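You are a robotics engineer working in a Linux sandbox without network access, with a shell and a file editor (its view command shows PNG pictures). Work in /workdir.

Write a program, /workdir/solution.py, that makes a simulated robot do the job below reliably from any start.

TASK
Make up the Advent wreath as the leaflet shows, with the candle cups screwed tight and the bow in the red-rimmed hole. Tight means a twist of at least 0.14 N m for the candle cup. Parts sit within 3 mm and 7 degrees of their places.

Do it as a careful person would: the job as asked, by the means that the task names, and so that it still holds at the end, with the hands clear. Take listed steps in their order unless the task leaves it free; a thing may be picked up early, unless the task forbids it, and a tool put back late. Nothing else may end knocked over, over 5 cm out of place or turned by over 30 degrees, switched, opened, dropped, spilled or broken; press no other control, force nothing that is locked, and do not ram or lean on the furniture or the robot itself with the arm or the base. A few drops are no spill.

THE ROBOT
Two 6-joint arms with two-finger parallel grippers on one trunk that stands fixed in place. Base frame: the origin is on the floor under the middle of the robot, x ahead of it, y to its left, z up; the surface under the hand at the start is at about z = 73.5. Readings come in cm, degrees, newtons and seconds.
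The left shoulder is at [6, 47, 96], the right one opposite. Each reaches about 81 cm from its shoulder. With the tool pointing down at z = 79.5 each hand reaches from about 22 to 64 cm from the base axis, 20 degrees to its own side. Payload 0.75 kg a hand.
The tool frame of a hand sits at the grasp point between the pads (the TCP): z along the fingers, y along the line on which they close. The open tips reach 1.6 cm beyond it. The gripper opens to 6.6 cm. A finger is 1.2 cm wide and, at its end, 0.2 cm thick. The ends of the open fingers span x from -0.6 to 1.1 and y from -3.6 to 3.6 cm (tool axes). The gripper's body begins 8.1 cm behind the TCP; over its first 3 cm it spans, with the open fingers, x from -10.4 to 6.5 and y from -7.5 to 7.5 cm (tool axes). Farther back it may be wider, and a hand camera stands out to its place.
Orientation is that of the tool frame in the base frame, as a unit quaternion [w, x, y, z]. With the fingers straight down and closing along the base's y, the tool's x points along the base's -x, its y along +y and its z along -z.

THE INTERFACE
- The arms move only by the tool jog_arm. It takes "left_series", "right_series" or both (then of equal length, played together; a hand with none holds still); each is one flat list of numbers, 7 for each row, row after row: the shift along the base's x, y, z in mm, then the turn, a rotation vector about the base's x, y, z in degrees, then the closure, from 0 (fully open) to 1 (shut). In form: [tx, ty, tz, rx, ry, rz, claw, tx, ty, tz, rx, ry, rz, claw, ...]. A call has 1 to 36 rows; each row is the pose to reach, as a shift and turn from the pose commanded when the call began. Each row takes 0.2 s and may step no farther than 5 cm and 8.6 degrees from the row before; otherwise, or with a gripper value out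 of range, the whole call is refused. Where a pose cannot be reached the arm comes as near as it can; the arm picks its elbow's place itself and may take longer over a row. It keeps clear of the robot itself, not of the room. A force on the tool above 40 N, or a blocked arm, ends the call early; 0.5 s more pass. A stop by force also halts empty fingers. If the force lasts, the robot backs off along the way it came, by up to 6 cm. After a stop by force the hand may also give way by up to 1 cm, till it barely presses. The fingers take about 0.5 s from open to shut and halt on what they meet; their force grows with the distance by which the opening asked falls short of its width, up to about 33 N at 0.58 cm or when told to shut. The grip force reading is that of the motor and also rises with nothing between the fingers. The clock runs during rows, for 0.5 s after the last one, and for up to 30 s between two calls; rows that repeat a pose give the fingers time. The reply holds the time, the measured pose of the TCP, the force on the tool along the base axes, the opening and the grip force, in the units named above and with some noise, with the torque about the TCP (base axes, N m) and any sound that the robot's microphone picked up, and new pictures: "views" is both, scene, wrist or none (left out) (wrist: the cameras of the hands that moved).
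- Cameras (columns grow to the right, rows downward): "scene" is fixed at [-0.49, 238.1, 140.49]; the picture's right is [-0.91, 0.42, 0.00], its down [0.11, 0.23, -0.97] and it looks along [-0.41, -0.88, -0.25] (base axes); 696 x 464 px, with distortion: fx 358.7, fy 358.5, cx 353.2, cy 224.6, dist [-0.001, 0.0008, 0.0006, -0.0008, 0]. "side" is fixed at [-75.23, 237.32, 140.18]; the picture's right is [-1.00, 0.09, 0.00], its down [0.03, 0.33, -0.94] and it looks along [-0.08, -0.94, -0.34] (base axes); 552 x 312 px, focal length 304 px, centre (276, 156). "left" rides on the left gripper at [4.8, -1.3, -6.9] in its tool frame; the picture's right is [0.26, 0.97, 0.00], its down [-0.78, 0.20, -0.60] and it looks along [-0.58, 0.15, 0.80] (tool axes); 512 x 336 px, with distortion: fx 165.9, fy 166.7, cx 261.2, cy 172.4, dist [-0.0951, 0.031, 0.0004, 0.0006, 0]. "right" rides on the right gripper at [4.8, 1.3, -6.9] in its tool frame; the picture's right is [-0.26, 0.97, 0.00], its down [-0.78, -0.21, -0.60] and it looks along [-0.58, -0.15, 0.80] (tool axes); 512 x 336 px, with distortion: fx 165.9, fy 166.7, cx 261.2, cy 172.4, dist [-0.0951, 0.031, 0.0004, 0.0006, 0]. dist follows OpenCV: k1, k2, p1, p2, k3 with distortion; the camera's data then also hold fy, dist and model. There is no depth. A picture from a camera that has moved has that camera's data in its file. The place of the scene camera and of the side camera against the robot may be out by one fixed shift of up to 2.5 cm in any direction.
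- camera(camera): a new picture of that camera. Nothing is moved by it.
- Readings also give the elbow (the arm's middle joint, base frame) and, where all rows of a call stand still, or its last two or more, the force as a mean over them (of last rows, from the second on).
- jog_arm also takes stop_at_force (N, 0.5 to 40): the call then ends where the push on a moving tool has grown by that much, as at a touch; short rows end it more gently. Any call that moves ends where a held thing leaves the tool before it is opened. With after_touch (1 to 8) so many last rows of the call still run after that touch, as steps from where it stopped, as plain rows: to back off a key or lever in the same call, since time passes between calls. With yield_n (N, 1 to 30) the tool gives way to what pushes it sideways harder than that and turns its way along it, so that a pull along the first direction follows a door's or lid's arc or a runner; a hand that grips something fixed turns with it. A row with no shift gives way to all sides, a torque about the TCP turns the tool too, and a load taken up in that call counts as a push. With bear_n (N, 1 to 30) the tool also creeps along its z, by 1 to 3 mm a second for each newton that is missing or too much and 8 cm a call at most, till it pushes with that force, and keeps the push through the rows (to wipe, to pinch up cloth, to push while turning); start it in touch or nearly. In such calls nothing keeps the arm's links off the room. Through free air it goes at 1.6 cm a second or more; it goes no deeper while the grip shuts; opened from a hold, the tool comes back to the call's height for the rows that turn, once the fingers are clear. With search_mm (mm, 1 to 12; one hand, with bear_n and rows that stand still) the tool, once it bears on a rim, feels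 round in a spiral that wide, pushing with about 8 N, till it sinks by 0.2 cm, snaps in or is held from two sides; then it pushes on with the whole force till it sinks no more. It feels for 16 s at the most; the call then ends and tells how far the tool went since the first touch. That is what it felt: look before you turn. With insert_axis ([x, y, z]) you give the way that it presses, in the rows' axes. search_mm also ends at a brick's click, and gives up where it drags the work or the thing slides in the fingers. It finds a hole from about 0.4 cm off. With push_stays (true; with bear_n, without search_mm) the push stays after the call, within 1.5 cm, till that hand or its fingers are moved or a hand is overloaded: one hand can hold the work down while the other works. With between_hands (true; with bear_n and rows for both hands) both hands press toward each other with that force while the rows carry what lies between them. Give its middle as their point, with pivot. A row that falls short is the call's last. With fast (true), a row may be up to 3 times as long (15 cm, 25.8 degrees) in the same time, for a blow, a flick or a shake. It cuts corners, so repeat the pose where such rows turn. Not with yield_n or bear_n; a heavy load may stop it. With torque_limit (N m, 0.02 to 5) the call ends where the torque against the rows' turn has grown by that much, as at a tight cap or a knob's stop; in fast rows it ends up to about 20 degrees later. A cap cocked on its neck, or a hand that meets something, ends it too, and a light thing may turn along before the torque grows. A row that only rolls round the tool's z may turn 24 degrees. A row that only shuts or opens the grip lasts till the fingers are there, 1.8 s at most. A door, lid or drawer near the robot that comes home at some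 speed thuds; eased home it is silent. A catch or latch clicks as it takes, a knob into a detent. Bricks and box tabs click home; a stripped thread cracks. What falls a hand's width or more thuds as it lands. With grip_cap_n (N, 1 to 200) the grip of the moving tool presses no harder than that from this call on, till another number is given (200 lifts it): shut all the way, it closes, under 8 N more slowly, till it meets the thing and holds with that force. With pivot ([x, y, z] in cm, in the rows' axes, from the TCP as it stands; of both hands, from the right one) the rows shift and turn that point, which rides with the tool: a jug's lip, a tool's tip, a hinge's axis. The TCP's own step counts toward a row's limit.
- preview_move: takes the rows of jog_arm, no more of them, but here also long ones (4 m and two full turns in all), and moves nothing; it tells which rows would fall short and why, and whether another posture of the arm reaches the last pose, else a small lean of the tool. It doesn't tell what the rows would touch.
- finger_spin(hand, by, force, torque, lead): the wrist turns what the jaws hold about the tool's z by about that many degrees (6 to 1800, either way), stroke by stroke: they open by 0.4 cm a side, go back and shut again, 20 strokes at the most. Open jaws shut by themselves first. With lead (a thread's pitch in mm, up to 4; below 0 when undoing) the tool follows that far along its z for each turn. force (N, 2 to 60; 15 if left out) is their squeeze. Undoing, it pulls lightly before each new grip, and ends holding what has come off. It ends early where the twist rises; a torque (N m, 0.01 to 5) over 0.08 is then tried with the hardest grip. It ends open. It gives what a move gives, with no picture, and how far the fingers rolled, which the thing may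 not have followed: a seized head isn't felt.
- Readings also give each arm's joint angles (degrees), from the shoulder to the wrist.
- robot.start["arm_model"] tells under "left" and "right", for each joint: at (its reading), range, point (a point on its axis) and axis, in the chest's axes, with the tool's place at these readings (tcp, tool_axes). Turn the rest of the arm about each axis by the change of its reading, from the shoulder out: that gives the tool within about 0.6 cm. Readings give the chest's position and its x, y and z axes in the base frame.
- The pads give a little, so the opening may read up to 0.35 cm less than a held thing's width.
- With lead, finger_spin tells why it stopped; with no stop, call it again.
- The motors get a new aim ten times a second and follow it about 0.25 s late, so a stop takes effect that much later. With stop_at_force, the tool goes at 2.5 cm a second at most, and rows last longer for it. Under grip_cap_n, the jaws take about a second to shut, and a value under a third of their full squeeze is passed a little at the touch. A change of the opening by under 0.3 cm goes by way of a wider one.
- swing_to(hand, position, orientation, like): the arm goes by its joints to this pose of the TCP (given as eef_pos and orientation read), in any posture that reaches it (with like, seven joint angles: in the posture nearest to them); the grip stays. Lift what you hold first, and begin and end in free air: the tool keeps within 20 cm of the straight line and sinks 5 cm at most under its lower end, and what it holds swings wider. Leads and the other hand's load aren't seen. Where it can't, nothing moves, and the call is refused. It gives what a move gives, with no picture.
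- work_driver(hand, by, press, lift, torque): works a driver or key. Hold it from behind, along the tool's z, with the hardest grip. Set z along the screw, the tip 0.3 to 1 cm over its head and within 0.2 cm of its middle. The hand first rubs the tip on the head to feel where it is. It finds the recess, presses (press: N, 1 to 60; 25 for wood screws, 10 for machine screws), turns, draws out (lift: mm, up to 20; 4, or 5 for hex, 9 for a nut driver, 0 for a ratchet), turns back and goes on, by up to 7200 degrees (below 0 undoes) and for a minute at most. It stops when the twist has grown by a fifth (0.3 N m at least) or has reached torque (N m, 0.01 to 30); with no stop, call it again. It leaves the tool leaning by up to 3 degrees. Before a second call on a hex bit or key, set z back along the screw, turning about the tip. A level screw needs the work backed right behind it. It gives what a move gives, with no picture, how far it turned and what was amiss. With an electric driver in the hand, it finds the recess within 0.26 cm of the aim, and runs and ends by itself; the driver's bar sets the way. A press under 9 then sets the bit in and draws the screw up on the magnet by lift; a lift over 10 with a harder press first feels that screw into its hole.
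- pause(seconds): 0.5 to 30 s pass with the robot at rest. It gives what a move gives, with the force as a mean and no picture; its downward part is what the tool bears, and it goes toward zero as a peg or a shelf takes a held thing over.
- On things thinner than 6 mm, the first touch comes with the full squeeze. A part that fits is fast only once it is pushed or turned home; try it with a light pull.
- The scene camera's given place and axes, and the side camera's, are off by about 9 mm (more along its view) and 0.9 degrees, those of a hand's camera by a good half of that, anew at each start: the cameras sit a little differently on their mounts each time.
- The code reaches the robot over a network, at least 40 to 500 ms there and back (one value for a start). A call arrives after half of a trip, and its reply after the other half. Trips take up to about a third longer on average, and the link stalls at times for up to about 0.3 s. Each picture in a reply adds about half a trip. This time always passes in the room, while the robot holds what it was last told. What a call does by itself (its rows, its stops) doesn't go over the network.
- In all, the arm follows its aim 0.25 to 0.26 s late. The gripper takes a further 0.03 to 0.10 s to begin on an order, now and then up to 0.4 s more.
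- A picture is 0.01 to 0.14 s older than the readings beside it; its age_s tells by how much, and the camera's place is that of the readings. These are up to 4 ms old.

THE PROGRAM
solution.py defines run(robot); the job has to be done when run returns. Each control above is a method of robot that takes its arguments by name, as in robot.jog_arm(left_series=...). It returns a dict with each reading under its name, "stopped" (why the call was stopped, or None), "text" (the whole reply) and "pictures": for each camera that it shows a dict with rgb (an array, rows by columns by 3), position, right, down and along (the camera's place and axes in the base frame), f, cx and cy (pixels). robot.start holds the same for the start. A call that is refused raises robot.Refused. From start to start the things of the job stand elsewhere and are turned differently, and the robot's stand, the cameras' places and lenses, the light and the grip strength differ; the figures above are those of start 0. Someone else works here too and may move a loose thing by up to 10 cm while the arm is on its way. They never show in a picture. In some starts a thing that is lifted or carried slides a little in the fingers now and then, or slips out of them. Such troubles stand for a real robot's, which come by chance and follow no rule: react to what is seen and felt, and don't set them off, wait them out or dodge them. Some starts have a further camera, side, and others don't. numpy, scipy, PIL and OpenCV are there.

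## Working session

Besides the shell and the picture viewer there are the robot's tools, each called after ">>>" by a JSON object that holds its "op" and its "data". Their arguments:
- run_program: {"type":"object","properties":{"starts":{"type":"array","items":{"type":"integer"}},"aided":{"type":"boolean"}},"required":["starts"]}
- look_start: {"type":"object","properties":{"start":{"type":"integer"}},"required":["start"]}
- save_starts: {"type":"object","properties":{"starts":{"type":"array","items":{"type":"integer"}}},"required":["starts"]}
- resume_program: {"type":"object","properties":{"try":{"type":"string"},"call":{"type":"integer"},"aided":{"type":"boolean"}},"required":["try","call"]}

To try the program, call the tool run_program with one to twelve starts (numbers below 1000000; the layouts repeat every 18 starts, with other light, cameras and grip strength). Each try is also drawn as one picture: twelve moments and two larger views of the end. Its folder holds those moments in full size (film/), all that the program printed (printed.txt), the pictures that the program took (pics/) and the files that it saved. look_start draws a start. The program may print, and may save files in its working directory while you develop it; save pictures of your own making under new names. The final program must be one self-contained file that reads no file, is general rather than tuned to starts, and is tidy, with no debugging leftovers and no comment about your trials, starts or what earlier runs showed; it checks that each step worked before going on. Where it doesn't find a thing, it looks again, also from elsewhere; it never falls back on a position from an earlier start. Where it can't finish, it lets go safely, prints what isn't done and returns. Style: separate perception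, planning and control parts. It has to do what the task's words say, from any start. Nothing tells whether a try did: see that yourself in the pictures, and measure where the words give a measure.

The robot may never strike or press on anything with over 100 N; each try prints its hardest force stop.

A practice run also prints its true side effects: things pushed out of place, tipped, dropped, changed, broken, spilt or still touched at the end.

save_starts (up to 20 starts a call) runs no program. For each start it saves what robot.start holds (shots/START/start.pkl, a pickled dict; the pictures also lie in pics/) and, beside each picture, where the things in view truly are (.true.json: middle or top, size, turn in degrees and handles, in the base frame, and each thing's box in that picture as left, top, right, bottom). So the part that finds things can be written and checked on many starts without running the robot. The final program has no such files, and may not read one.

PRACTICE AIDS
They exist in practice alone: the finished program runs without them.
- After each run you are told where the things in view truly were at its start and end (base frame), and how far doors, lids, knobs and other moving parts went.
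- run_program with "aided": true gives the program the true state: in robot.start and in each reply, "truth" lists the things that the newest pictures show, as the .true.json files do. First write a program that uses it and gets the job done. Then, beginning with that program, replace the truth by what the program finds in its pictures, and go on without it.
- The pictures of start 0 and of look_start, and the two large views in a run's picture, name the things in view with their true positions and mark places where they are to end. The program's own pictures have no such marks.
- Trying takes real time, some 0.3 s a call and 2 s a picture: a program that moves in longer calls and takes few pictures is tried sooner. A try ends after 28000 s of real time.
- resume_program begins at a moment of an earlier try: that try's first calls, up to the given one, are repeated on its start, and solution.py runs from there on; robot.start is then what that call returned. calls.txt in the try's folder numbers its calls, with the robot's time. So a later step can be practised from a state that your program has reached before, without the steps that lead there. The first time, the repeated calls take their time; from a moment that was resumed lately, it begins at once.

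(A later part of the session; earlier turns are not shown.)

>>> {"op": "run_program", "data": {"starts": [1,2,3,4,5,6,7,8,9], "aided": true}}

```text
start 1: the program ran to its end; ended at 870 s after 329 calls; force stops 0; side effects: none; picture: runs/022_start1/film.png
truly, at the start (base frame, cm): pink candle middle [53.6, 31.2, 81.2], turned -90.0 degrees; purple candle middle [53.6, 42.4, 81.2], turned -90.0 degrees; purple candle middle [53.6, 36.8, 81.2], turned -90.0 degrees; purple candle middle [53.6, 25.6, 81.2], turned -90.0 degrees; pine cone pick middle [50.0, -34.3, 75.9], turned 135.0 degrees; pine cone pick middle [54.4, -38.3, 75.6], turned 63.0 degrees; pine cone pick middle [58.4, -40.1, 75.0], turned 35.0 degrees; pine cone pick middle [44.0, -38.2, 75.7], turned 61.0 degrees; red bauble pick middle [36.4, -28.3, 75.6], turned 164.0 degrees; red bauble pick middle [42.2, -16.4, 77.3], turned -5.0 degrees; gold bauble pick middle [47.8, -30.5, 75.6], turned -62.0 degrees; bow pick middle [30.9, -14.5, 77.0], turned 78.0 degrees; candle cup middle [50.7, 50.8, 75.3], turned 111.0 degrees; candle cup middle [26.3, 42.5, 76.0], turned 174.0 degrees; candle cup middle [26.9, 34.6, 76.0], turned 126.0 degrees; candle cup middle [44.1, 46.7, 76.0], turned 79.0 degrees
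truly, at the end (base frame, cm): pink candle middle [53.6, 31.2, 81.2], turned -90.0 degrees; purple candle middle [53.6, 42.4, 81.2], turned -90.0 degrees; purple candle middle [53.6, 36.8, 81.2], turned -90.0 degrees; purple candle middle [53.6, 25.6, 81.2], turned -90.0 degrees; pine cone pick middle [50.0, -34.4, 75.9], turned 135.0 degrees; pine cone pick middle [54.4, -38.3, 75.6], turned 63.0 degrees; pine cone pick middle [58.4, -40.1, 75.0], turned 28.0 degrees; red bauble pick middle [42.3, -16.4, 77.3], turned -5.0 degrees; gold bauble pick middle [47.8, -30.5, 75.6], turned -62.0 degrees; bow pick middle [30.9, -14.5, 77.0], turned 78.0 degrees; candle cup middle [32.6, -3.5, 79.1], turned 173.0 degrees; candle cup middle [26.3, 42.5, 76.0], turned 174.0 degrees; candle cup middle [26.9, 34.6, 76.0], turned 126.0 degrees; candle cup middle [41.8, 11.0, 76.1], turned -120.0 degrees; fir ring middle [41.1, 5.0, 76.3], turned -90.0 degrees; wreath project board middle [49.4, 5.0, 75.2], turned -90.0 degrees

start 2: the program ran to its end; ended at 450 s after 136 calls; force stops 0; side effects: none; picture: runs/022_start2/film.png
truly, at the start (base frame, cm): pink candle middle [53.6, 26.2, 81.2], turned -90.0 degrees; purple candle middle [53.6, 37.4, 81.2], turned -90.0 degrees; purple candle middle [53.6, 31.8, 81.2], turned -90.0 degrees; purple candle middle [53.6, 20.6, 81.2], turned -90.0 degrees; pine cone pick middle [56.7, -30.0, 76.2], turned -26.0 degrees; pine cone pick middle [42.4, -50.9, 75.3], turned 43.0 degrees; pine cone pick middle [28.2, -28.9, 75.9], turned -5.0 degrees; pine cone pick middle [38.3, -53.3, 75.0], turned 158.0 degrees; red bauble pick middle [49.3, -24.9, 75.6], turned 129.0 degrees; gold bauble pick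 middle [47.0, -23.3, 77.0], turned 172.0 degrees; gold bauble pick middle [34.5, -55.7, 74.7], turned -53.0 degrees; bow pick middle [37.1, -23.5, 76.2], turned -103.0 degrees; candle cup middle [32.5, 30.4, 76.0], turned 159.0 degrees; candle cup middle [29.1, 38.6, 76.0], turned -49.0 degrees; candle cup middle [58.3, 36.8, 76.0], turned 103.0 degrees; candle cup middle [56.5, 49.9, 75.1], turned -91.0 degrees
truly, at the end (base frame, cm): pink candle middle [53.7, 26.2, 81.2], turned -90.0 degrees; purple candle middle [53.7, 37.4, 81.2], turned -90.0 degrees; purple candle middle [53.7, 31.8, 81.2], turned -90.0 degrees; purple candle middle [53.7, 20.6, 81.2], turned -90.0 degrees; pine cone pick middle [28.3, -29.0, 75.9], turned -5.0 degrees; pine cone pick middle [38.3, -53.3, 75.0], turned 158.0 degrees; gold bauble pick middle [34.5, -55.7, 74.7], turned -53.0 degrees; bow pick middle [37.2, -23.6, 76.2], turned -103.0 degrees; candle cup middle [32.6, 30.4, 76.0], turned 159.0 degrees; candle cup middle [29.2, 38.6, 76.0], turned -49.0 degrees; candle cup middle [58.4, 36.8, 76.0], turned 103.0 degrees; candle cup middle [51.1, 7.8, 79.1], turned -93.0 degrees; fir ring middle [42.1, -0.1, 76.3], turned -94.0 degrees; wreath project board middle [49.4, 0.0, 75.2], turned -90.0 degrees; leaflet middle [68.0, 0.0, 87.7], turned -90.0 degrees; oval log stand middle [52.3, 0.0, 40.9], turned -90.0 degrees

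start 3: the program ran to its end; ended at 414 s after 123 calls; force stops 0; side effects: none; picture: runs/022_start3/film.png
truly, at the start (base frame, cm): pink candle middle [53.6, 26.2, 81.2], turned -90.0 degrees; purple candle middle [53.6, 37.4, 81.2], turned -90.0 degrees; purple candle middle [53.6, 31.8, 81.2], turned -90.0 degrees; purple candle middle [53.6, 20.6, 81.2], turned -90.0 degrees; pine cone pick middle [39.0, -19.5, 75.9], turned -108.0 degrees; pine cone pick middle [46.5, -52.7, 75.0], turned -175.0 degrees; red bauble pick middle [49.6, -29.9, 76.0], turned -111.0 degrees; red bauble pick middle [59.7, -30.4, 75.6], turned 102.0 degrees; gold bauble pick middle [50.1, -24.3, 75.6], turned 93.0 degrees; gold bauble pick middle [40.9, -34.4, 76.4], turned -128.0 degrees; bow pick middle [35.4, -31.7, 76.2], turned -62.0 degrees; candle cup middle [28.2, 22.4, 76.0], turned 119.0 degrees; candle cup middle [40.4, 45.7, 75.3], turned -152.0 degrees; candle cup middle [47.3, 25.1, 76.0], turned -149.0 degrees; candle cup middle [54.7, 45.6, 75.3], turned -157.0 degrees; fir ring middle [41.1, 0.0, 76.3], turned -90.0 degrees
truly, at the end (base frame, cm): pink candle middle [53.6, 26.2, 81.2], turned -90.0 degrees; purple candle middle [53.6, 37.4, 81.2], turned -90.0 degrees; purple candle middle [53.6, 31.8, 81.2], turned -90.0 degrees; purple candle middle [53.6, 20.6, 81.2], turned -90.0 degrees; pine cone pick middle [39.1, -19.5, 75.9], turned -108.0 degrees; bow pick middle [35.5, -31.7, 76.2], turned -62.0 degrees; candle cup middle [32.6, 8.5, 79.1], turned 127.0 degrees; candle cup middle [40.4, 45.7, 75.3], turned -152.0 degrees; candle cup middle [47.3, 25.1, 76.0], turned -149.0 degrees; candle cup middle [54.7, 45.6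, 75.3], turned -157.0 degrees; fir ring middle [41.1, 0.0, 76.3], turned -90.0 degrees; wreath project board middle [49.4, 0.0, 75.2], turned -90.0 degrees; leaflet middle [68.0, 0.0, 87.7], turned -90.0 degrees; birch log head middle [45.3, 19.0, 41.5], turned -90.0 degrees

start 4: the program ran to its end; ended at 257 s after 95 calls; force stops 0; side effects: none; picture: runs/022_start4/film.png
truly, at the start (base frame, cm): pink candle middle [53.6, 31.2, 81.2], turned -90.0 degrees; purple candle middle [53.6, 42.4, 81.2], turned -90.0 degrees; purple candle middle [53.6, 36.8, 81.2], turned -90.0 degrees; purple candle middle [53.6, 25.6, 81.2], turned -90.0 degrees; pine cone pick middle [50.3, -48.9, 75.0], turned 167.0 degrees; pine cone pick middle [39.1, -38.0, 76.2], turned -61.0 degrees; pine cone pick middle [39.8, -26.7, 76.2], turned 69.0 degrees; pine cone pick middle [65.4, -28.1, 75.9], turned 102.0 degrees; red bauble pick middle [46.6, -27.2, 75.6], turned 130.0 degrees; red bauble pick middle [29.8, -27.8, 75.6], turned 139.0 degrees; gold bauble pick middle [46.3, -11.0, 75.6], turned 162.0 degrees; gold bauble pick middle [57.9, -32.1, 75.6], turned 89.0 degrees; bow pick middle [29.3, -23.9, 76.2], turned -31.0 degrees; candle cup middle [40.3, 31.6, 76.0], turned -91.0 degrees; candle cup middle [32.0, 42.6, 76.0], turned -137.0 degrees; candle cup middle [42.6, 43.8, 76.0], turned 66.0 degrees
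truly, at the end (base frame, cm): pink candle middle [53.6, 31.2, 81.2], turned -90.0 degrees; purple candle middle [53.6, 42.4, 81.2], turned -90.0 degrees; purple candle middle [53.6, 36.8, 81.2], turned -90.0 degrees; purple candle middle [53.6, 25.6, 81.2], turned -90.0 degrees; pine cone pick middle [50.3, -48.9, 75.0], turned 167.0 degrees; pine cone pick middle [39.1, -38.0, 76.2], turned -61.0 degrees; pine cone pick middle [39.8, -26.7, 76.2], turned 69.0 degrees; red bauble pick middle [46.6, -27.2, 75.6], turned 130.0 degrees; red bauble pick middle [29.8, -27.8, 75.6], turned 139.0 degrees; gold bauble pick middle [46.3, -11.0, 75.6], turned 162.0 degrees; bow pick middle [29.3, -23.9, 76.2], turned -31.0 degrees; candle cup middle [52.4, -6.8, 76.3], turned 29.0 degrees; candle cup middle [32.0, 42.6, 76.0], turned -137.0 degrees; candle cup middle [40.9, 5.3, 76.0], turned 35.0 degrees; candle cup middle [39.8, 37.4, 76.0], turned 4.0 degrees; wreath project board middle [49.4, 5.0, 75.2], turned -90.0 degrees

start 5: the program ran to its end; ended at 484 s after 180 calls; force stops 0; side effects: none; picture: runs/022_start5/film.png
truly, at the start (base frame, cm): pink candle middle [53.6, 26.2, 81.2], turned -90.0 degrees; purple candle middle [53.6, 37.4, 81.2], turned -90.0 degrees; purple candle middle [53.6, 31.8, 81.2], turned -90.0 degrees; purple candle middle [53.6, 20.6, 81.2], turned -90.0 degrees; pine cone pick middle [55.3, -37.8, 78.0], turned -79.0 degrees; pine cone pick middle [48.8, -38.7, 75.9], turned 170.0 degrees; pine cone pick middle [45.6, -42.6, 75.8], turned 36.0 degrees; red bauble pick middle [37.7, -24.2, 75.6], turned 98.0 degrees; red bauble pick middle [36.6, -29.5, 75.6], turned 159.0 degrees; gold bauble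 pick middle [36.7, -34.2, 75.6], turned 75.0 degrees; gold bauble pick middle [60.1, -22.9, 75.6], turned 34.0 degrees; bow pick middle [47.5, -22.0, 76.2], turned -131.0 degrees; candle cup middle [40.3, 26.9, 76.0], turned -89.0 degrees; candle cup middle [27.1, 33.1, 76.0], turned 28.0 degrees; candle cup middle [34.3, 41.3, 76.0], turned 176.0 degrees; candle cup middle [62.9, 28.0, 76.0], turned -8.0 degrees
truly, at the end (base frame, cm): pink candle middle [53.6, 26.2, 81.2], turned -90.0 degrees; purple candle middle [53.6, 37.4, 81.2], turned -90.0 degrees; purple candle middle [53.6, 31.8, 81.2], turned -90.0 degrees; purple candle middle [53.6, 20.6, 81.2], turned -90.0 degrees; bow pick middle [29.1, -0.4, 77.8], turned -8.0 degrees; candle cup middle [40.3, 26.9, 76.0], turned -89.0 degrees; candle cup middle [27.1, 33.1, 76.0], turned 28.0 degrees; candle cup middle [34.3, 41.3, 76.0], turned 176.0 degrees; candle cup middle [62.9, 28.0, 76.0], turned -8.0 degrees; fir ring middle [41.1, -0.2, 76.3], turned -89.0 degrees; wreath project board middle [49.4, 0.0, 75.2], turned -90.0 degrees; leaflet middle [68.0, 0.0, 87.7], turned -90.0 degrees; birch log head middle [45.3, 19.0, 41.5], turned -90.0 degrees; oval log stand middle [52.3, 0.0, 40.9], turned -90.0 degrees

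start 6: the program ran to its end; ended at 516 s after 197 calls; force stops 0; side effects: none; picture: runs/022_start6/film.png
truly, at the start (base frame, cm): pink candle middle [53.6, 26.2, 81.2], turned -90.0 degrees; purple candle middle [53.6, 37.4, 81.2], turned -90.0 degrees; purple candle middle [53.6, 31.8, 81.2], turned -90.0 degrees; purple candle middle [53.6, 20.6, 81.2], turned -90.0 degrees; pine cone pick middle [55.6, -47.2, 75.3], turned -89.0 degrees; pine cone pick middle [40.9, -31.1, 76.2], turned 27.0 degrees; pine cone pick middle [38.2, -35.7, 75.9], turned -103.0 degrees; pine cone pick middle [32.3, -36.8, 75.9], turned 90.0 degrees; red bauble pick middle [45.1, -45.9, 74.7], turned -38.0 degrees; red bauble pick middle [57.0, -24.9, 75.6], turned 2.0 degrees; gold bauble pick middle [69.5, -24.7, 75.6], turned -4.0 degrees; gold bauble pick middle [47.8, -15.5, 75.6], turned 89.0 degrees; bow pick middle [27.1, -31.9, 77.0], turned 74.0 degrees; candle cup middle [60.3, 35.7, 76.0], turned -51.0 degrees; candle cup middle [48.4, 20.5, 76.0], turned 178.0 degrees; candle cup middle [47.2, 43.2, 76.0], turned -44.0 degrees
truly, at the end (base frame, cm): pink candle middle [53.6, 26.2, 81.2], turned -90.0 degrees; purple candle middle [53.6, 37.4, 81.2], turned -90.0 degrees; purple candle middle [53.6, 31.8, 81.2], turned -90.0 degrees; purple candle middle [53.6, 20.6, 81.2], turned -90.0 degrees; pine cone pick middle [45.6, -11.1, 78.4], turned 0.0 degrees; red bauble pick middle [57.0, -24.9, 75.6], turned 2.0 degrees; gold bauble pick middle [69.5, -24.7, 75.6], turned -5.0 degrees; gold bauble pick middle [47.8, -15.5, 75.6], turned 89.0 degrees; bow pick middle [27.1, -31.9, 77.0], turned 74.0 degrees; candle cup middle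 [60.3, 35.7, 76.0], turned -51.0 degrees; candle cup middle [48.4, 20.5, 76.0], turned 178.0 degrees; candle cup middle [47.2, 43.2, 76.0], turned -44.0 degrees; candle cup middle [32.4, 38.8, 76.0], turned -61.0 degrees; fir ring middle [41.1, 0.0, 76.3], turned -90.0 degrees; wreath project board middle [49.4, 0.0, 75.2], turned -90.0 degrees; leaflet middle [68.0, 0.0, 87.7], turned -90.0 degrees

start 7: the program ran to its end; ended at 763 s after 265 calls; force stops 0; side effects: none; picture: runs/022_start7/film.png
truly, at the start (base frame, cm): pink candle middle [53.6, 26.2, 81.2], turned -90.0 degrees; purple candle middle [53.6, 37.4, 81.2], turned -90.0 degrees; purple candle middle [53.6, 31.8, 81.2], turned -90.0 degrees; purple candle middle [53.6, 20.6, 81.2], turned -90.0 degrees; pine cone pick middle [50.6, -23.0, 75.9], turned 172.0 degrees; pine cone pick middle [34.7, -35.2, 75.9], turned 172.0 degrees; pine cone pick middle [37.7, -30.8, 75.9], turned 46.0 degrees; pine cone pick middle [65.8, -35.9, 75.9], turned -94.0 degrees; red bauble pick middle [50.9, -40.0, 75.6], turned -10.0 degrees; red bauble pick middle [56.5, -18.4, 75.6], turned 26.0 degrees; gold bauble pick middle [23.4, -31.8, 75.6], turned -130.0 degrees; bow pick middle [39.5, -22.1, 77.0], turned 9.0 degrees; candle cup middle [52.9, 46.4, 75.3], turned -59.0 degrees; candle cup middle [29.4, 39.8, 76.0], turned 45.0 degrees; candle cup middle [61.3, 33.4, 76.0], turned 121.0 degrees; candle cup middle [25.5, 28.9, 76.0], turned -74.0 degrees
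truly, at the end (base frame, cm): pink candle middle [53.6, 26.2, 81.2], turned -90.0 degrees; purple candle middle [53.6, 37.4, 81.2], turned -90.0 degrees; purple candle middle [53.6, 31.8, 81.2], turned -90.0 degrees; purple candle middle [53.6, 20.6, 81.2], turned -90.0 degrees; pine cone pick middle [34.7, -35.2, 75.9], turned 172.0 degrees; pine cone pick middle [37.7, -30.8, 75.9], turned 46.0 degrees; gold bauble pick middle [52.8, -2.5, 78.1], turned -91.0 degrees; gold bauble pick middle [54.8, -17.0, 75.8], turned 111.0 degrees; bow pick middle [39.5, -22.1, 77.0], turned 9.0 degrees; candle cup middle [52.9, 46.4, 75.3], turned -59.0 degrees; candle cup middle [29.4, 39.8, 76.0], turned 45.0 degrees; candle cup middle [61.3, 33.4, 76.0], turned 121.0 degrees; candle cup middle [25.5, 28.9, 76.0], turned -74.0 degrees; fir ring middle [41.1, 0.0, 76.3], turned -90.0 degrees; wreath project board middle [49.4, 0.0, 75.2], turned -90.0 degrees; leaflet middle [68.0, 0.0, 87.7], turned -90.0 degrees

start 8: the program ran to its end; ended at 546 s after 188 calls; force stops 0; side effects: none; picture: runs/022_start8/film.png
truly, at the start (base frame, cm): pink candle middle [53.6, 26.2, 81.2], turned -90.0 degrees; purple candle middle [53.6, 37.4, 81.2], turned -90.0 degrees; purple candle middle [53.6, 31.8, 81.2], turned -90.0 degrees; purple candle middle [53.6, 20.6, 81.2], turned -90.0 degrees; pine cone pick middle [63.3, -29.0, 75.9], turned 161.0 degrees; pine cone pick middle [39.4, -37.5, 75.9], turned -53.0 degrees; pine cone pick middle [37.8, -31.2, 75.9], turned -82.0 degrees; pine cone pick middle [38.0, -46.2, 75.0], turned -19.0 degrees; red bauble pick middle [69.3, -29.6, 75.6], turned 30.0 degrees; gold bauble pick middle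 [49.8, -23.9, 75.6], turned 89.0 degrees; gold bauble pick middle [22.6, -39.3, 75.6], turned -166.0 degrees; bow pick middle [27.5, -20.7, 77.0], turned -31.0 degrees; candle cup middle [25.7, 31.9, 76.0], turned 23.0 degrees; candle cup middle [27.7, 25.0, 76.0], turned 135.0 degrees; candle cup middle [27.9, 38.7, 76.0], turned -99.0 degrees; candle cup middle [55.8, 42.5, 76.0], turned -3.0 degrees
truly, at the end (base frame, cm): pink candle middle [53.6, 26.2, 81.2], turned -90.0 degrees; purple candle middle [53.6, 37.4, 81.2], turned -90.0 degrees; purple candle middle [53.6, 31.8, 81.2], turned -90.0 degrees; purple candle middle [53.6, 20.6, 81.2], turned -90.0 degrees; pine cone pick middle [39.4, -37.5, 75.9], turned -53.0 degrees; pine cone pick middle [37.8, -31.2, 75.9], turned -82.0 degrees; pine cone pick middle [37.8, -46.2, 75.0], turned -25.0 degrees; red bauble pick middle [41.0, -12.0, 78.1], turned -40.0 degrees; gold bauble pick middle [22.6, -39.3, 75.6], turned -167.0 degrees; bow pick middle [27.5, -20.7, 77.0], turned -31.0 degrees; candle cup middle [25.7, 31.9, 76.0], turned 23.0 degrees; candle cup middle [27.7, 25.0, 76.0], turned 135.0 degrees; candle cup middle [27.9, 38.7, 76.0], turned -99.0 degrees; candle cup middle [55.8, 42.5, 76.0], turned -3.0 degrees; fir ring middle [41.0, -0.1, 76.3], turned -90.0 degrees; wreath project board middle [49.4, 0.0, 75.2], turned -90.0 degrees

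start 9: the program ran to its end; ended at 780 s after 270 calls; force stops 1, the hardest at 41 N; side effects: none; picture: runs/022_start9/film.png
truly, at the start (base frame, cm): pink candle middle [53.6, 26.2, 81.2], turned -90.0 degrees; purple candle middle [53.6, 37.4, 81.2], turned -90.0 degrees; purple candle middle [53.6, 31.8, 81.2], turned -90.0 degrees; purple candle middle [53.6, 20.6, 81.2], turned -90.0 degrees; pine cone pick middle [46.7, -16.5, 75.9], turned -22.0 degrees; pine cone pick middle [50.3, -46.8, 75.0], turned -133.0 degrees; pine cone pick middle [44.8, -50.5, 75.0], turned 48.0 degrees; red bauble pick middle [21.0, -29.1, 75.3], turned -141.0 degrees; red bauble pick middle [40.6, -40.8, 75.6], turned -101.0 degrees; gold bauble pick middle [38.6, -35.2, 75.6], turned -64.0 degrees; gold bauble pick middle [69.8, -29.4, 75.6], turned -32.0 degrees; bow pick middle [37.5, -28.5, 76.3], turned -165.0 degrees; candle cup middle [59.0, 32.8, 76.0], turned -166.0 degrees; candle cup middle [26.5, 29.6, 76.0], turned 67.0 degrees; candle cup middle [62.6, 39.7, 76.0], turned 44.0 degrees; candle cup middle [33.1, 39.0, 76.0], turned 156.0 degrees
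truly, at the end (base frame, cm): pink candle middle [53.6, 26.2, 81.2], turned -90.0 degrees; purple candle middle [53.6, 37.4, 81.2], turned -90.0 degrees; purple candle middle [53.6, 31.8, 81.2], turned -90.0 degrees; purple candle middle [53.6, 20.6, 81.2], turned -90.0 degrees; pine cone pick middle [35.5, 11.6, 79.9], turned 153.0 degrees; pine cone pick middle [50.3, -46.8, 75.0], turned -133.0 degrees; candle cup middle [59.0, 32.8, 76.0], turned -166.0 degrees; candle cup middle [26.5, 29.6, 76.0], turned 67.0 degrees; candle cup middle [62.6, 39.7, 76.0], turned 44.0 degrees; candle cup middle [33.1, 39.0, 76.0], turned 156.0 degrees; fir ring middle [40.7, -0.5, 76.3], turned -88.0 degrees; wreath project board middle [49.4, 0.0, 75.2], turned -90.0 degrees; leaflet middle [68.0, 0.0, 87.7], turned -90.0 degrees; birch log head middle [45.3, 19.0, 41.5], turned -90.0 degrees
```

```bash
cd /workdir; for s in 3 2; do echo "=== $s"; grep -v "travel" runs/022_start$s/dev.log | cut -c1-230; done
```

```text
=== 3
[42] survey 40 Counter() #0
[42] STEP 1 cup 
[45]   inspect cup [27.52 22.84 76.48] [-0.02  0.04  0.11] 0 0.85 #1
[45]   move left 0.40 [0.   0.   0.85] [-0.  0. -1.] None 
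[46]   pregrasp [ 0.07 -0.07  0.02] 0.74 #2
[48]   at [0.1 0.1 0.1] [-0.1 -1.2  2.7] 
[49]   gap 2.60 19.80 
[54]     site [-0.11  0.02 -0.02] [0.04 0.04 0.05] [0.96 0.85] [40.9   0.53 77.3 ] 0.94 #3
[54]     held foot [-0.19  0.   -0.02] tilt 4.00 q 0.78 offset [-0.11  0.02  0.  ] #4
[57]     site [-0.12  0.03 -0.02] [0.07 0.04 0.05] [1.   0.85] [40.89  0.53 77.3 ] 0.93 #5
[57]     held foot [-0.02 -0.   -0.01] tilt 0.30 q 0.76 offset [-0.12  0.03 -0.01] #6
[58]     dry [ 1.36 -0.05  0.79] 
[59]     dry [-0.33 -0.49  0.42] 
[61]     peck [-0.35  0.62  2.43] 3.98 [-0.25 -0.37 -4.55] 
[61]     span (np.int64(-30), np.int64(100)) lean 0.00 2.15 [ 0.34 -0.02  0.02] [54.7  36.04 86.34  1.39 61.39 54.28] 
[62]      start [ 0.34 -0.02  0.02] [-0.7  0.2  2.2] [0.03, 0.06, 0.07] 2.60 ([32.7, 8.5, 79.5], 121.0, 4) ([41.1, 0.0, 76.3], -90.0, 0) 
[64]       back [ 0.1  -0.03  0.01] [-5.3  7.3  0.8] 
[67]      turned 121 121 False [-0.03  0.05 -0.1 ] [ 2.7 -3.4  5. ] [0.09, 0.25, 0.14] 2.64 ([32.6, 8.5, 79.3], 0.0, 0) ([41.1, 0.0, 76.3], -90.0, 0) 
[69]       back [0.1  0.03 0.02] [-4.7  4.9  3.1] 
[72]      turned 121 243 False [ 0.02 -0.   -0.1 ] [ 4.5 -4.6  3.8] [0.08, 0.24, 0.15] 2.63 ([32.6, 8.5, 79.3], -120.0, 0) ([41.1, 0.0, 76.3], -90.0, 0) 
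[74]       back [-0.1  -0.07 -0.13] [-4.8  5.8  1.5] 
[77]      turned 121 364 False [-0.04  0.04 -0.13] [-0.3  0.9  1.8] [-0.08, -0.02, 0.2] 2.63 ([32.6, 8.5, 79.3], 119.0, 0) ([41.1, 0.0, 76.3], -90.0, 0) 
[79]       back [-0.04  0.01  0.12] [-4.4  4.9  1.6] 
[82]      turned 121 486 False [ 0.01 -0.02 -0.03] [ 2.  -3.3  6.6] [0.07, 0.27, 0.16] 2.64 ([32.6, 8.5, 79.2], -3.0, 0) ([41.1, 0.0, 76.3], -90.0, 0) 
[84]       back [ 0.1   0.11 -0.04] [-5.6  7.3  1.6] 
[87]      turned 121 608 False [ 0.05 -0.04 -0.14] [ 4.1 -5.   2.2] [-0.01, 0.22, 0.17] 2.64 ([32.6, 8.5, 79.2], -125.0, 0) ([41.1, 0.0, 76.3], -90.0, 0) 
[89]       back [ 0.   -0.1   0.03] [-5.2  6.   2.2] 
[92]      turned 121 730 False [-0.13  0.05 -0.1 ] [ 2.2 -1.6  4.6] [0.13, 0.25, 0.17] 2.59 ([32.6, 8.5, 79.2], 110.0, 0) ([41.1, 0.0, 76.3], -90.0, 0) 
[94]       back [-0.05  0.04 -0.1 ] [-5.4  6.4  1.1] 
[97]      turned 121 851 False [ 0.03 -0.04 -0.15] [ 3.3 -3.5  3.3] [0.01, 0.35, 0.14] 2.58 ([32.6, 8.5, 79.1], -13.0, 0) ([41.1, 0.0, 76.3], -90.0, 0) 
[99]       back [-0.07 -0.02  0.17] [-4.8  6.   2.1] 
[102]      turned 121 973 False [-0.01 -0.01  0.03] [-2.5  2.9  6. ] [-0.04, 0.07, 0.16] 2.57 ([32.6, 8.5, 79.1], -135.0, 0) ([41.1, 0.0, 76.3], -90.0, 0) 
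[104]       back [-0.07  0.13 -0.15] [-4.9  6.1  2.1] 
[105]       back [ 0.08 -0.07  0.02] [-5.   5.3  1.6] 
[107]       !! stopped in row 25 (left hand): the torque grew by the amount asked; the commanded pose is now the measured one 
[108]      turned 96 1069 True [-0.06 -0.01 -0.06] [ 1.8 -2.1  0.9] [-0.11, 0.19, -0.24] 2.59 ([32.6, 8.5, 79.1], 131.0, 0) ([41.1, 0.0, 76.3], -90.0, 0) 
[110]      more -5.2 [-0.06 -0.   -0.06] [-3.9  6.8  0. ] [-0.32, -0.1, 0.32] 2.59 ([32.6, 8.5, 79.1], 131.0, 0) ([41.1, 0.0, 76.3], -90.0, 0) 
[112]      more -6.3 [-0.07 -0.   -0.05] [-7.4  9.   0.5] [-0.29, -0.12, 0.34] 2.59 ([32.6, 8.5, 79.1], 130.0, 0) ([41.1, 0.0, 76.3], -90.0, 0) 
[114]      more -7.7 [-0.06 -0.   -0.05] [ 2.9 -5.2 -6.6] [-0.27, 0.02, 0.22] 2.59 ([32.6, 8.5, 79.1], 129.0, 0) ([41.1, 0.0, 76.3], -90.0, 0) 
[116]      more -8.7 [-0.04  0.   -0.04] [-3.   2.9 -1.4] [-0.3, 0.02, 0.4] 2.59 ([32.6, 8.5, 79.1], 128.0, 0) ([41.1, 0.0, 76.3], -90.0, 0) 
[118]      more -10.0 [-0.05  0.01 -0.05] [-5.2  6.8 -0.3] [-0.32, -0.15, 0.36] 2.59 ([32.6, 8.5, 79.1], 127.0, 0) ([41.1, 0.0, 76.3], -90.0, 0) 
[120]      more -11.0 [-0.02  0.02 -0.05] [-5.2  6.4  1. ] [-0.4, 0.01, 0.38] 2.60 ([32.6, 8.5, 79.1], 127.0, 0) ([41.1, 0.0, 76.3], -90.0, 0) 
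[123]   confirm [0.08 0.19 0.01] 5.50 0.77 #7
[123] END calls 123 pics 63 wall 878 cpu 43 
=== 2
[42] survey 40 Counter({'purple': 2}) #0
[42] STEP 5 cup 
[45]   inspect cup [56.27 50.17 74.93] [-0.09 -0.22  0.08] 0 0.96 #1
[45]   move left 0.40 [0.   0.   0.85] [-0.  0. -1.] None 
[46]   pregrasp [0.09 0.02 0.04] 0.82 #2
[48]   at [-0.13 -0.01 -0.03] [-9.3 -0.4  2.7] 
[49]   gap 2.62 17.60 
[56]     site [-0.04  0.12  0.  ] [-0.03 -0.07 -0.1 ] [1.05 0.82] [40.53  0.17 76.98] -1.59 #3
[56]     held foot [0.1  0.03 0.1 ] tilt 3.70 q 0.79 offset [-0.02  0.13 -0.09] #4
[59]     site [-0.02 -0.02 -0.01] [-0.09 -0.12 -0.18] [1.03 0.87] [40.72  0.19 76.98] -0.67 #5
[59]     held foot [-0.06  0.   -0.03] tilt 2.10 q 0.74 offset [-0.01 -0.02 -0.09] #6
[60]     dry [-0.35 -0.68  1.84] 
[61]     dry [-0.78  0.5  -0.59] 
[62]     dry [-0.93  1.35 -1.07] 
[64]     peck [ 1.14 -0.57  1.39] 2.59 [ 0.36 -0.57 -4.19] 
[64]     span (np.int64(-15), np.int64(115)) lean 0.00 2.15 [0.06 0.07 0.02] [40.26 59.46 41.73  3.56 79.76 39.34] 
[65]      start [0.06 0.07 0.02] [ 2.  -2.1  5. ] [0.18, 0.08, -0.1] 2.61 ([49.7, 8.5, 79.5], -95.0, 6) ([41.1, 0.0, 76.3], -90.0, 0) 
[67]       back [ 0.18 -0.16  0.03] [-5.   3.5  1. ] 
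[68]       back [-0.1   0.11 -0.16] [-8.9  6.3  1.2] 
[69]       back [0.03 0.02 0.28] [-0.3 -0.3  1.8] 
[72]      turned 122 122 False [-0.25  0.07 -0.02] [-19.5  15.7   5.5] [0.18, -0.16, 0.14] 2.58 ([49.6, 8.5, 79.3], 153.0, 0) ([41.1, 0.0, 76.3], -90.0, 0) 
[74]       back [ 0.17 -0.09  0.12] [ 0.5 -1.2  2.7] 
[75]       back [ 0.04 -0.02  0.09] [ 0.9 -2.2  3.4] 
[78]      turned 122 244 False [-0.05  0.02 -0.29] [-15.5  12.1   2.8] [0.09, -0.16, 0.13] 2.55 ([49.6, 8.5, 79.3], 31.0, 0) ([41.1, 0.0, 76.3], -90.0, 0) 
[80]       back [-0.11  0.11 -0.17] [-5.5  4.2  1.9] 
[81]       back [-0.02 -0.08  0.02] [-0.2 -0.6  2.4] 
[84]      turned 122 366 False [-0.16  0.03 -0.12] [-17.4  14.3   4.3] [-0.08, -0.01, 0.15] 2.57 ([49.6, 8.5, 79.3], -89.0, 0) ([41.1, 0.0, 76.3], -90.0, 0) 
[86]       back [ 0.22 -0.    0.09] [ 2.1 -1.9  2.3] 
[87]       back [-0.02  0.    0.04] [-1.  -0.1  3.6] 
[90]      turned 121 488 False [-0.09  0.03 -0.15] [-17.5  14.9   5.2] [-0.01, -0.04, 0.13] 2.58 ([49.7, 8.5, 79.2], 151.0, 0) ([41.2, 0.0, 76.3], -90.0, 0) 
[92]       back [-0.09 -0.03  0.01] [ 1.3 -2.2  2. ] 
[95]      turned 122 610 False [-0.   -0.   -0.23] [-3.2  3.   4.4] [0.17, 0.31, 0.09] 2.57 ([49.6, 8.5, 79.2], 30.0, 0) ([41.1, 0.0, 76.3], -90.0, 0) 
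[97]       back [-0.02 -0.01  0.04] [ 1.2 -1.7  2.9] 
[100]      turned 121 732 False [-0.05  0.01 -0.21] [-18.5  13.9   5.3] [-0.01, -0.07, 0.16] 2.56 ([49.6, 8.5, 79.2], -89.0, 0) ([41.1, 0.0, 76.3], -90.0, 0) 
[102]       back [-0.04 -0.   -0.11] [-0.3 -0.4  2. ] 
[105]      turned 122 854 False [-0.07  0.08 -0.4 ] [-19.   14.5   2.6] [0.12, -0.13, 0.15] 2.55 ([49.6, 8.5, 79.1], 151.0, 0) ([41.1, 0.0, 76.3], -90.0, 0) 
[107]       back [ 0.02 -0.02  0.08] [ 0.2 -1.1  3.4] 
[110]      turned 121 976 False [-0.06  0.03 -0.24] [-20.3  15.9   5.3] [0.04, -0.02, 0.14] 2.55 ([49.6, 8.5, 79.1], 30.0, 0) ([41.2, 0.0, 76.3], -90.0, 0) 
[112]       back [ 0.05 -0.05 -0.11] [-1.1 -0.3  2.8] 
[115]      turned 122 1098 False [-0.03  0.02 -0.33] [-18.5  14.9   2.9] [0.0, -0.06, 0.3] 2.55 ([49.7, 8.5, 79.1], -88.0, 0) ([41.2, 0.0, 76.3], -90.0, 0) 
[117]       back [-0.17  0.02 -0.14] [-6.7  3.9  2. ] 
[118]       back [0.04 0.03 0.09] [-2.3  0.6  2.5] 
[120]       !! stopped in row 27 (left hand): the held thing left the tool; the commanded pose is now the measured one 
[121]      turned 99 1197 True [-0.72 -0.85 -0.08] [10.6 -9.1  2.5] [0.17, 0.0, -0.13] 0.02 ([51.1, 7.8, 79.1], -93.0, 0) ([42.1, -0.1, 76.3], -94.0, 0) 
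[123]      more 5.1 [-0.71 -0.79 -0.03] [-15.5  10.2  -0.7] [-0.13, 0.01, 0.14] 0.02 ([51.1, 7.8, 79.1], -93.0, 0) ([42.1, -0.1, 76.3], -94.0, 0) 
[125]      more 2.2 [-0.71 -0.77 -0.03] [-11.3   7.1   1.7] [0.0, -0.11, 0.13] 0.02 ([51.1, 7.8, 79.1], -93.0, 0) ([42.1, -0.1, 76.3], -94.0, 0) 
[127]      more -1.0 [-0.73 -0.7  -0.02] [-8.9  5.1  1. ] [0.0, -0.08, 0.11] 0.02 ([51.1, 7.8, 79.1], -93.0, 0) ([42.1, -0.1, 76.3], -94.0, 0) 
[129]      more -3.8 [-0.71 -0.68 -0.03] [ 4.5 -6.4  6.8] [0.21, 0.18, 0.13] 0.02 ([51.1, 7.8, 79.1], -93.0, 0) ([42.1, -0.1, 76.3], -94.0, 0) 
[131]      more -6.7 [-0.71 -0.65 -0.03] [-0.7 -2.5  5.1] [0.02, -0.03, 0.11] 0.02 ([51.1, 7.8, 79.1], -93.0, 0) ([42.1, -0.1, 76.3], -94.0, 0) 
[133]      more -9.8 [-0.72 -0.63  0.01] [-7.1  3.1  4.2] [0.07, 0.18, 0.15] 0.02 ([51.1, 7.8, 79.1], -93.0, 0) ([42.1, -0.1, 76.3], -94.0, 0) 
[136]   confirm [ 1.35 -0.61 -0.28] 4.30 0.75 #7
[136] END calls 136 pics 64 wall 1036 cpu 43 
```

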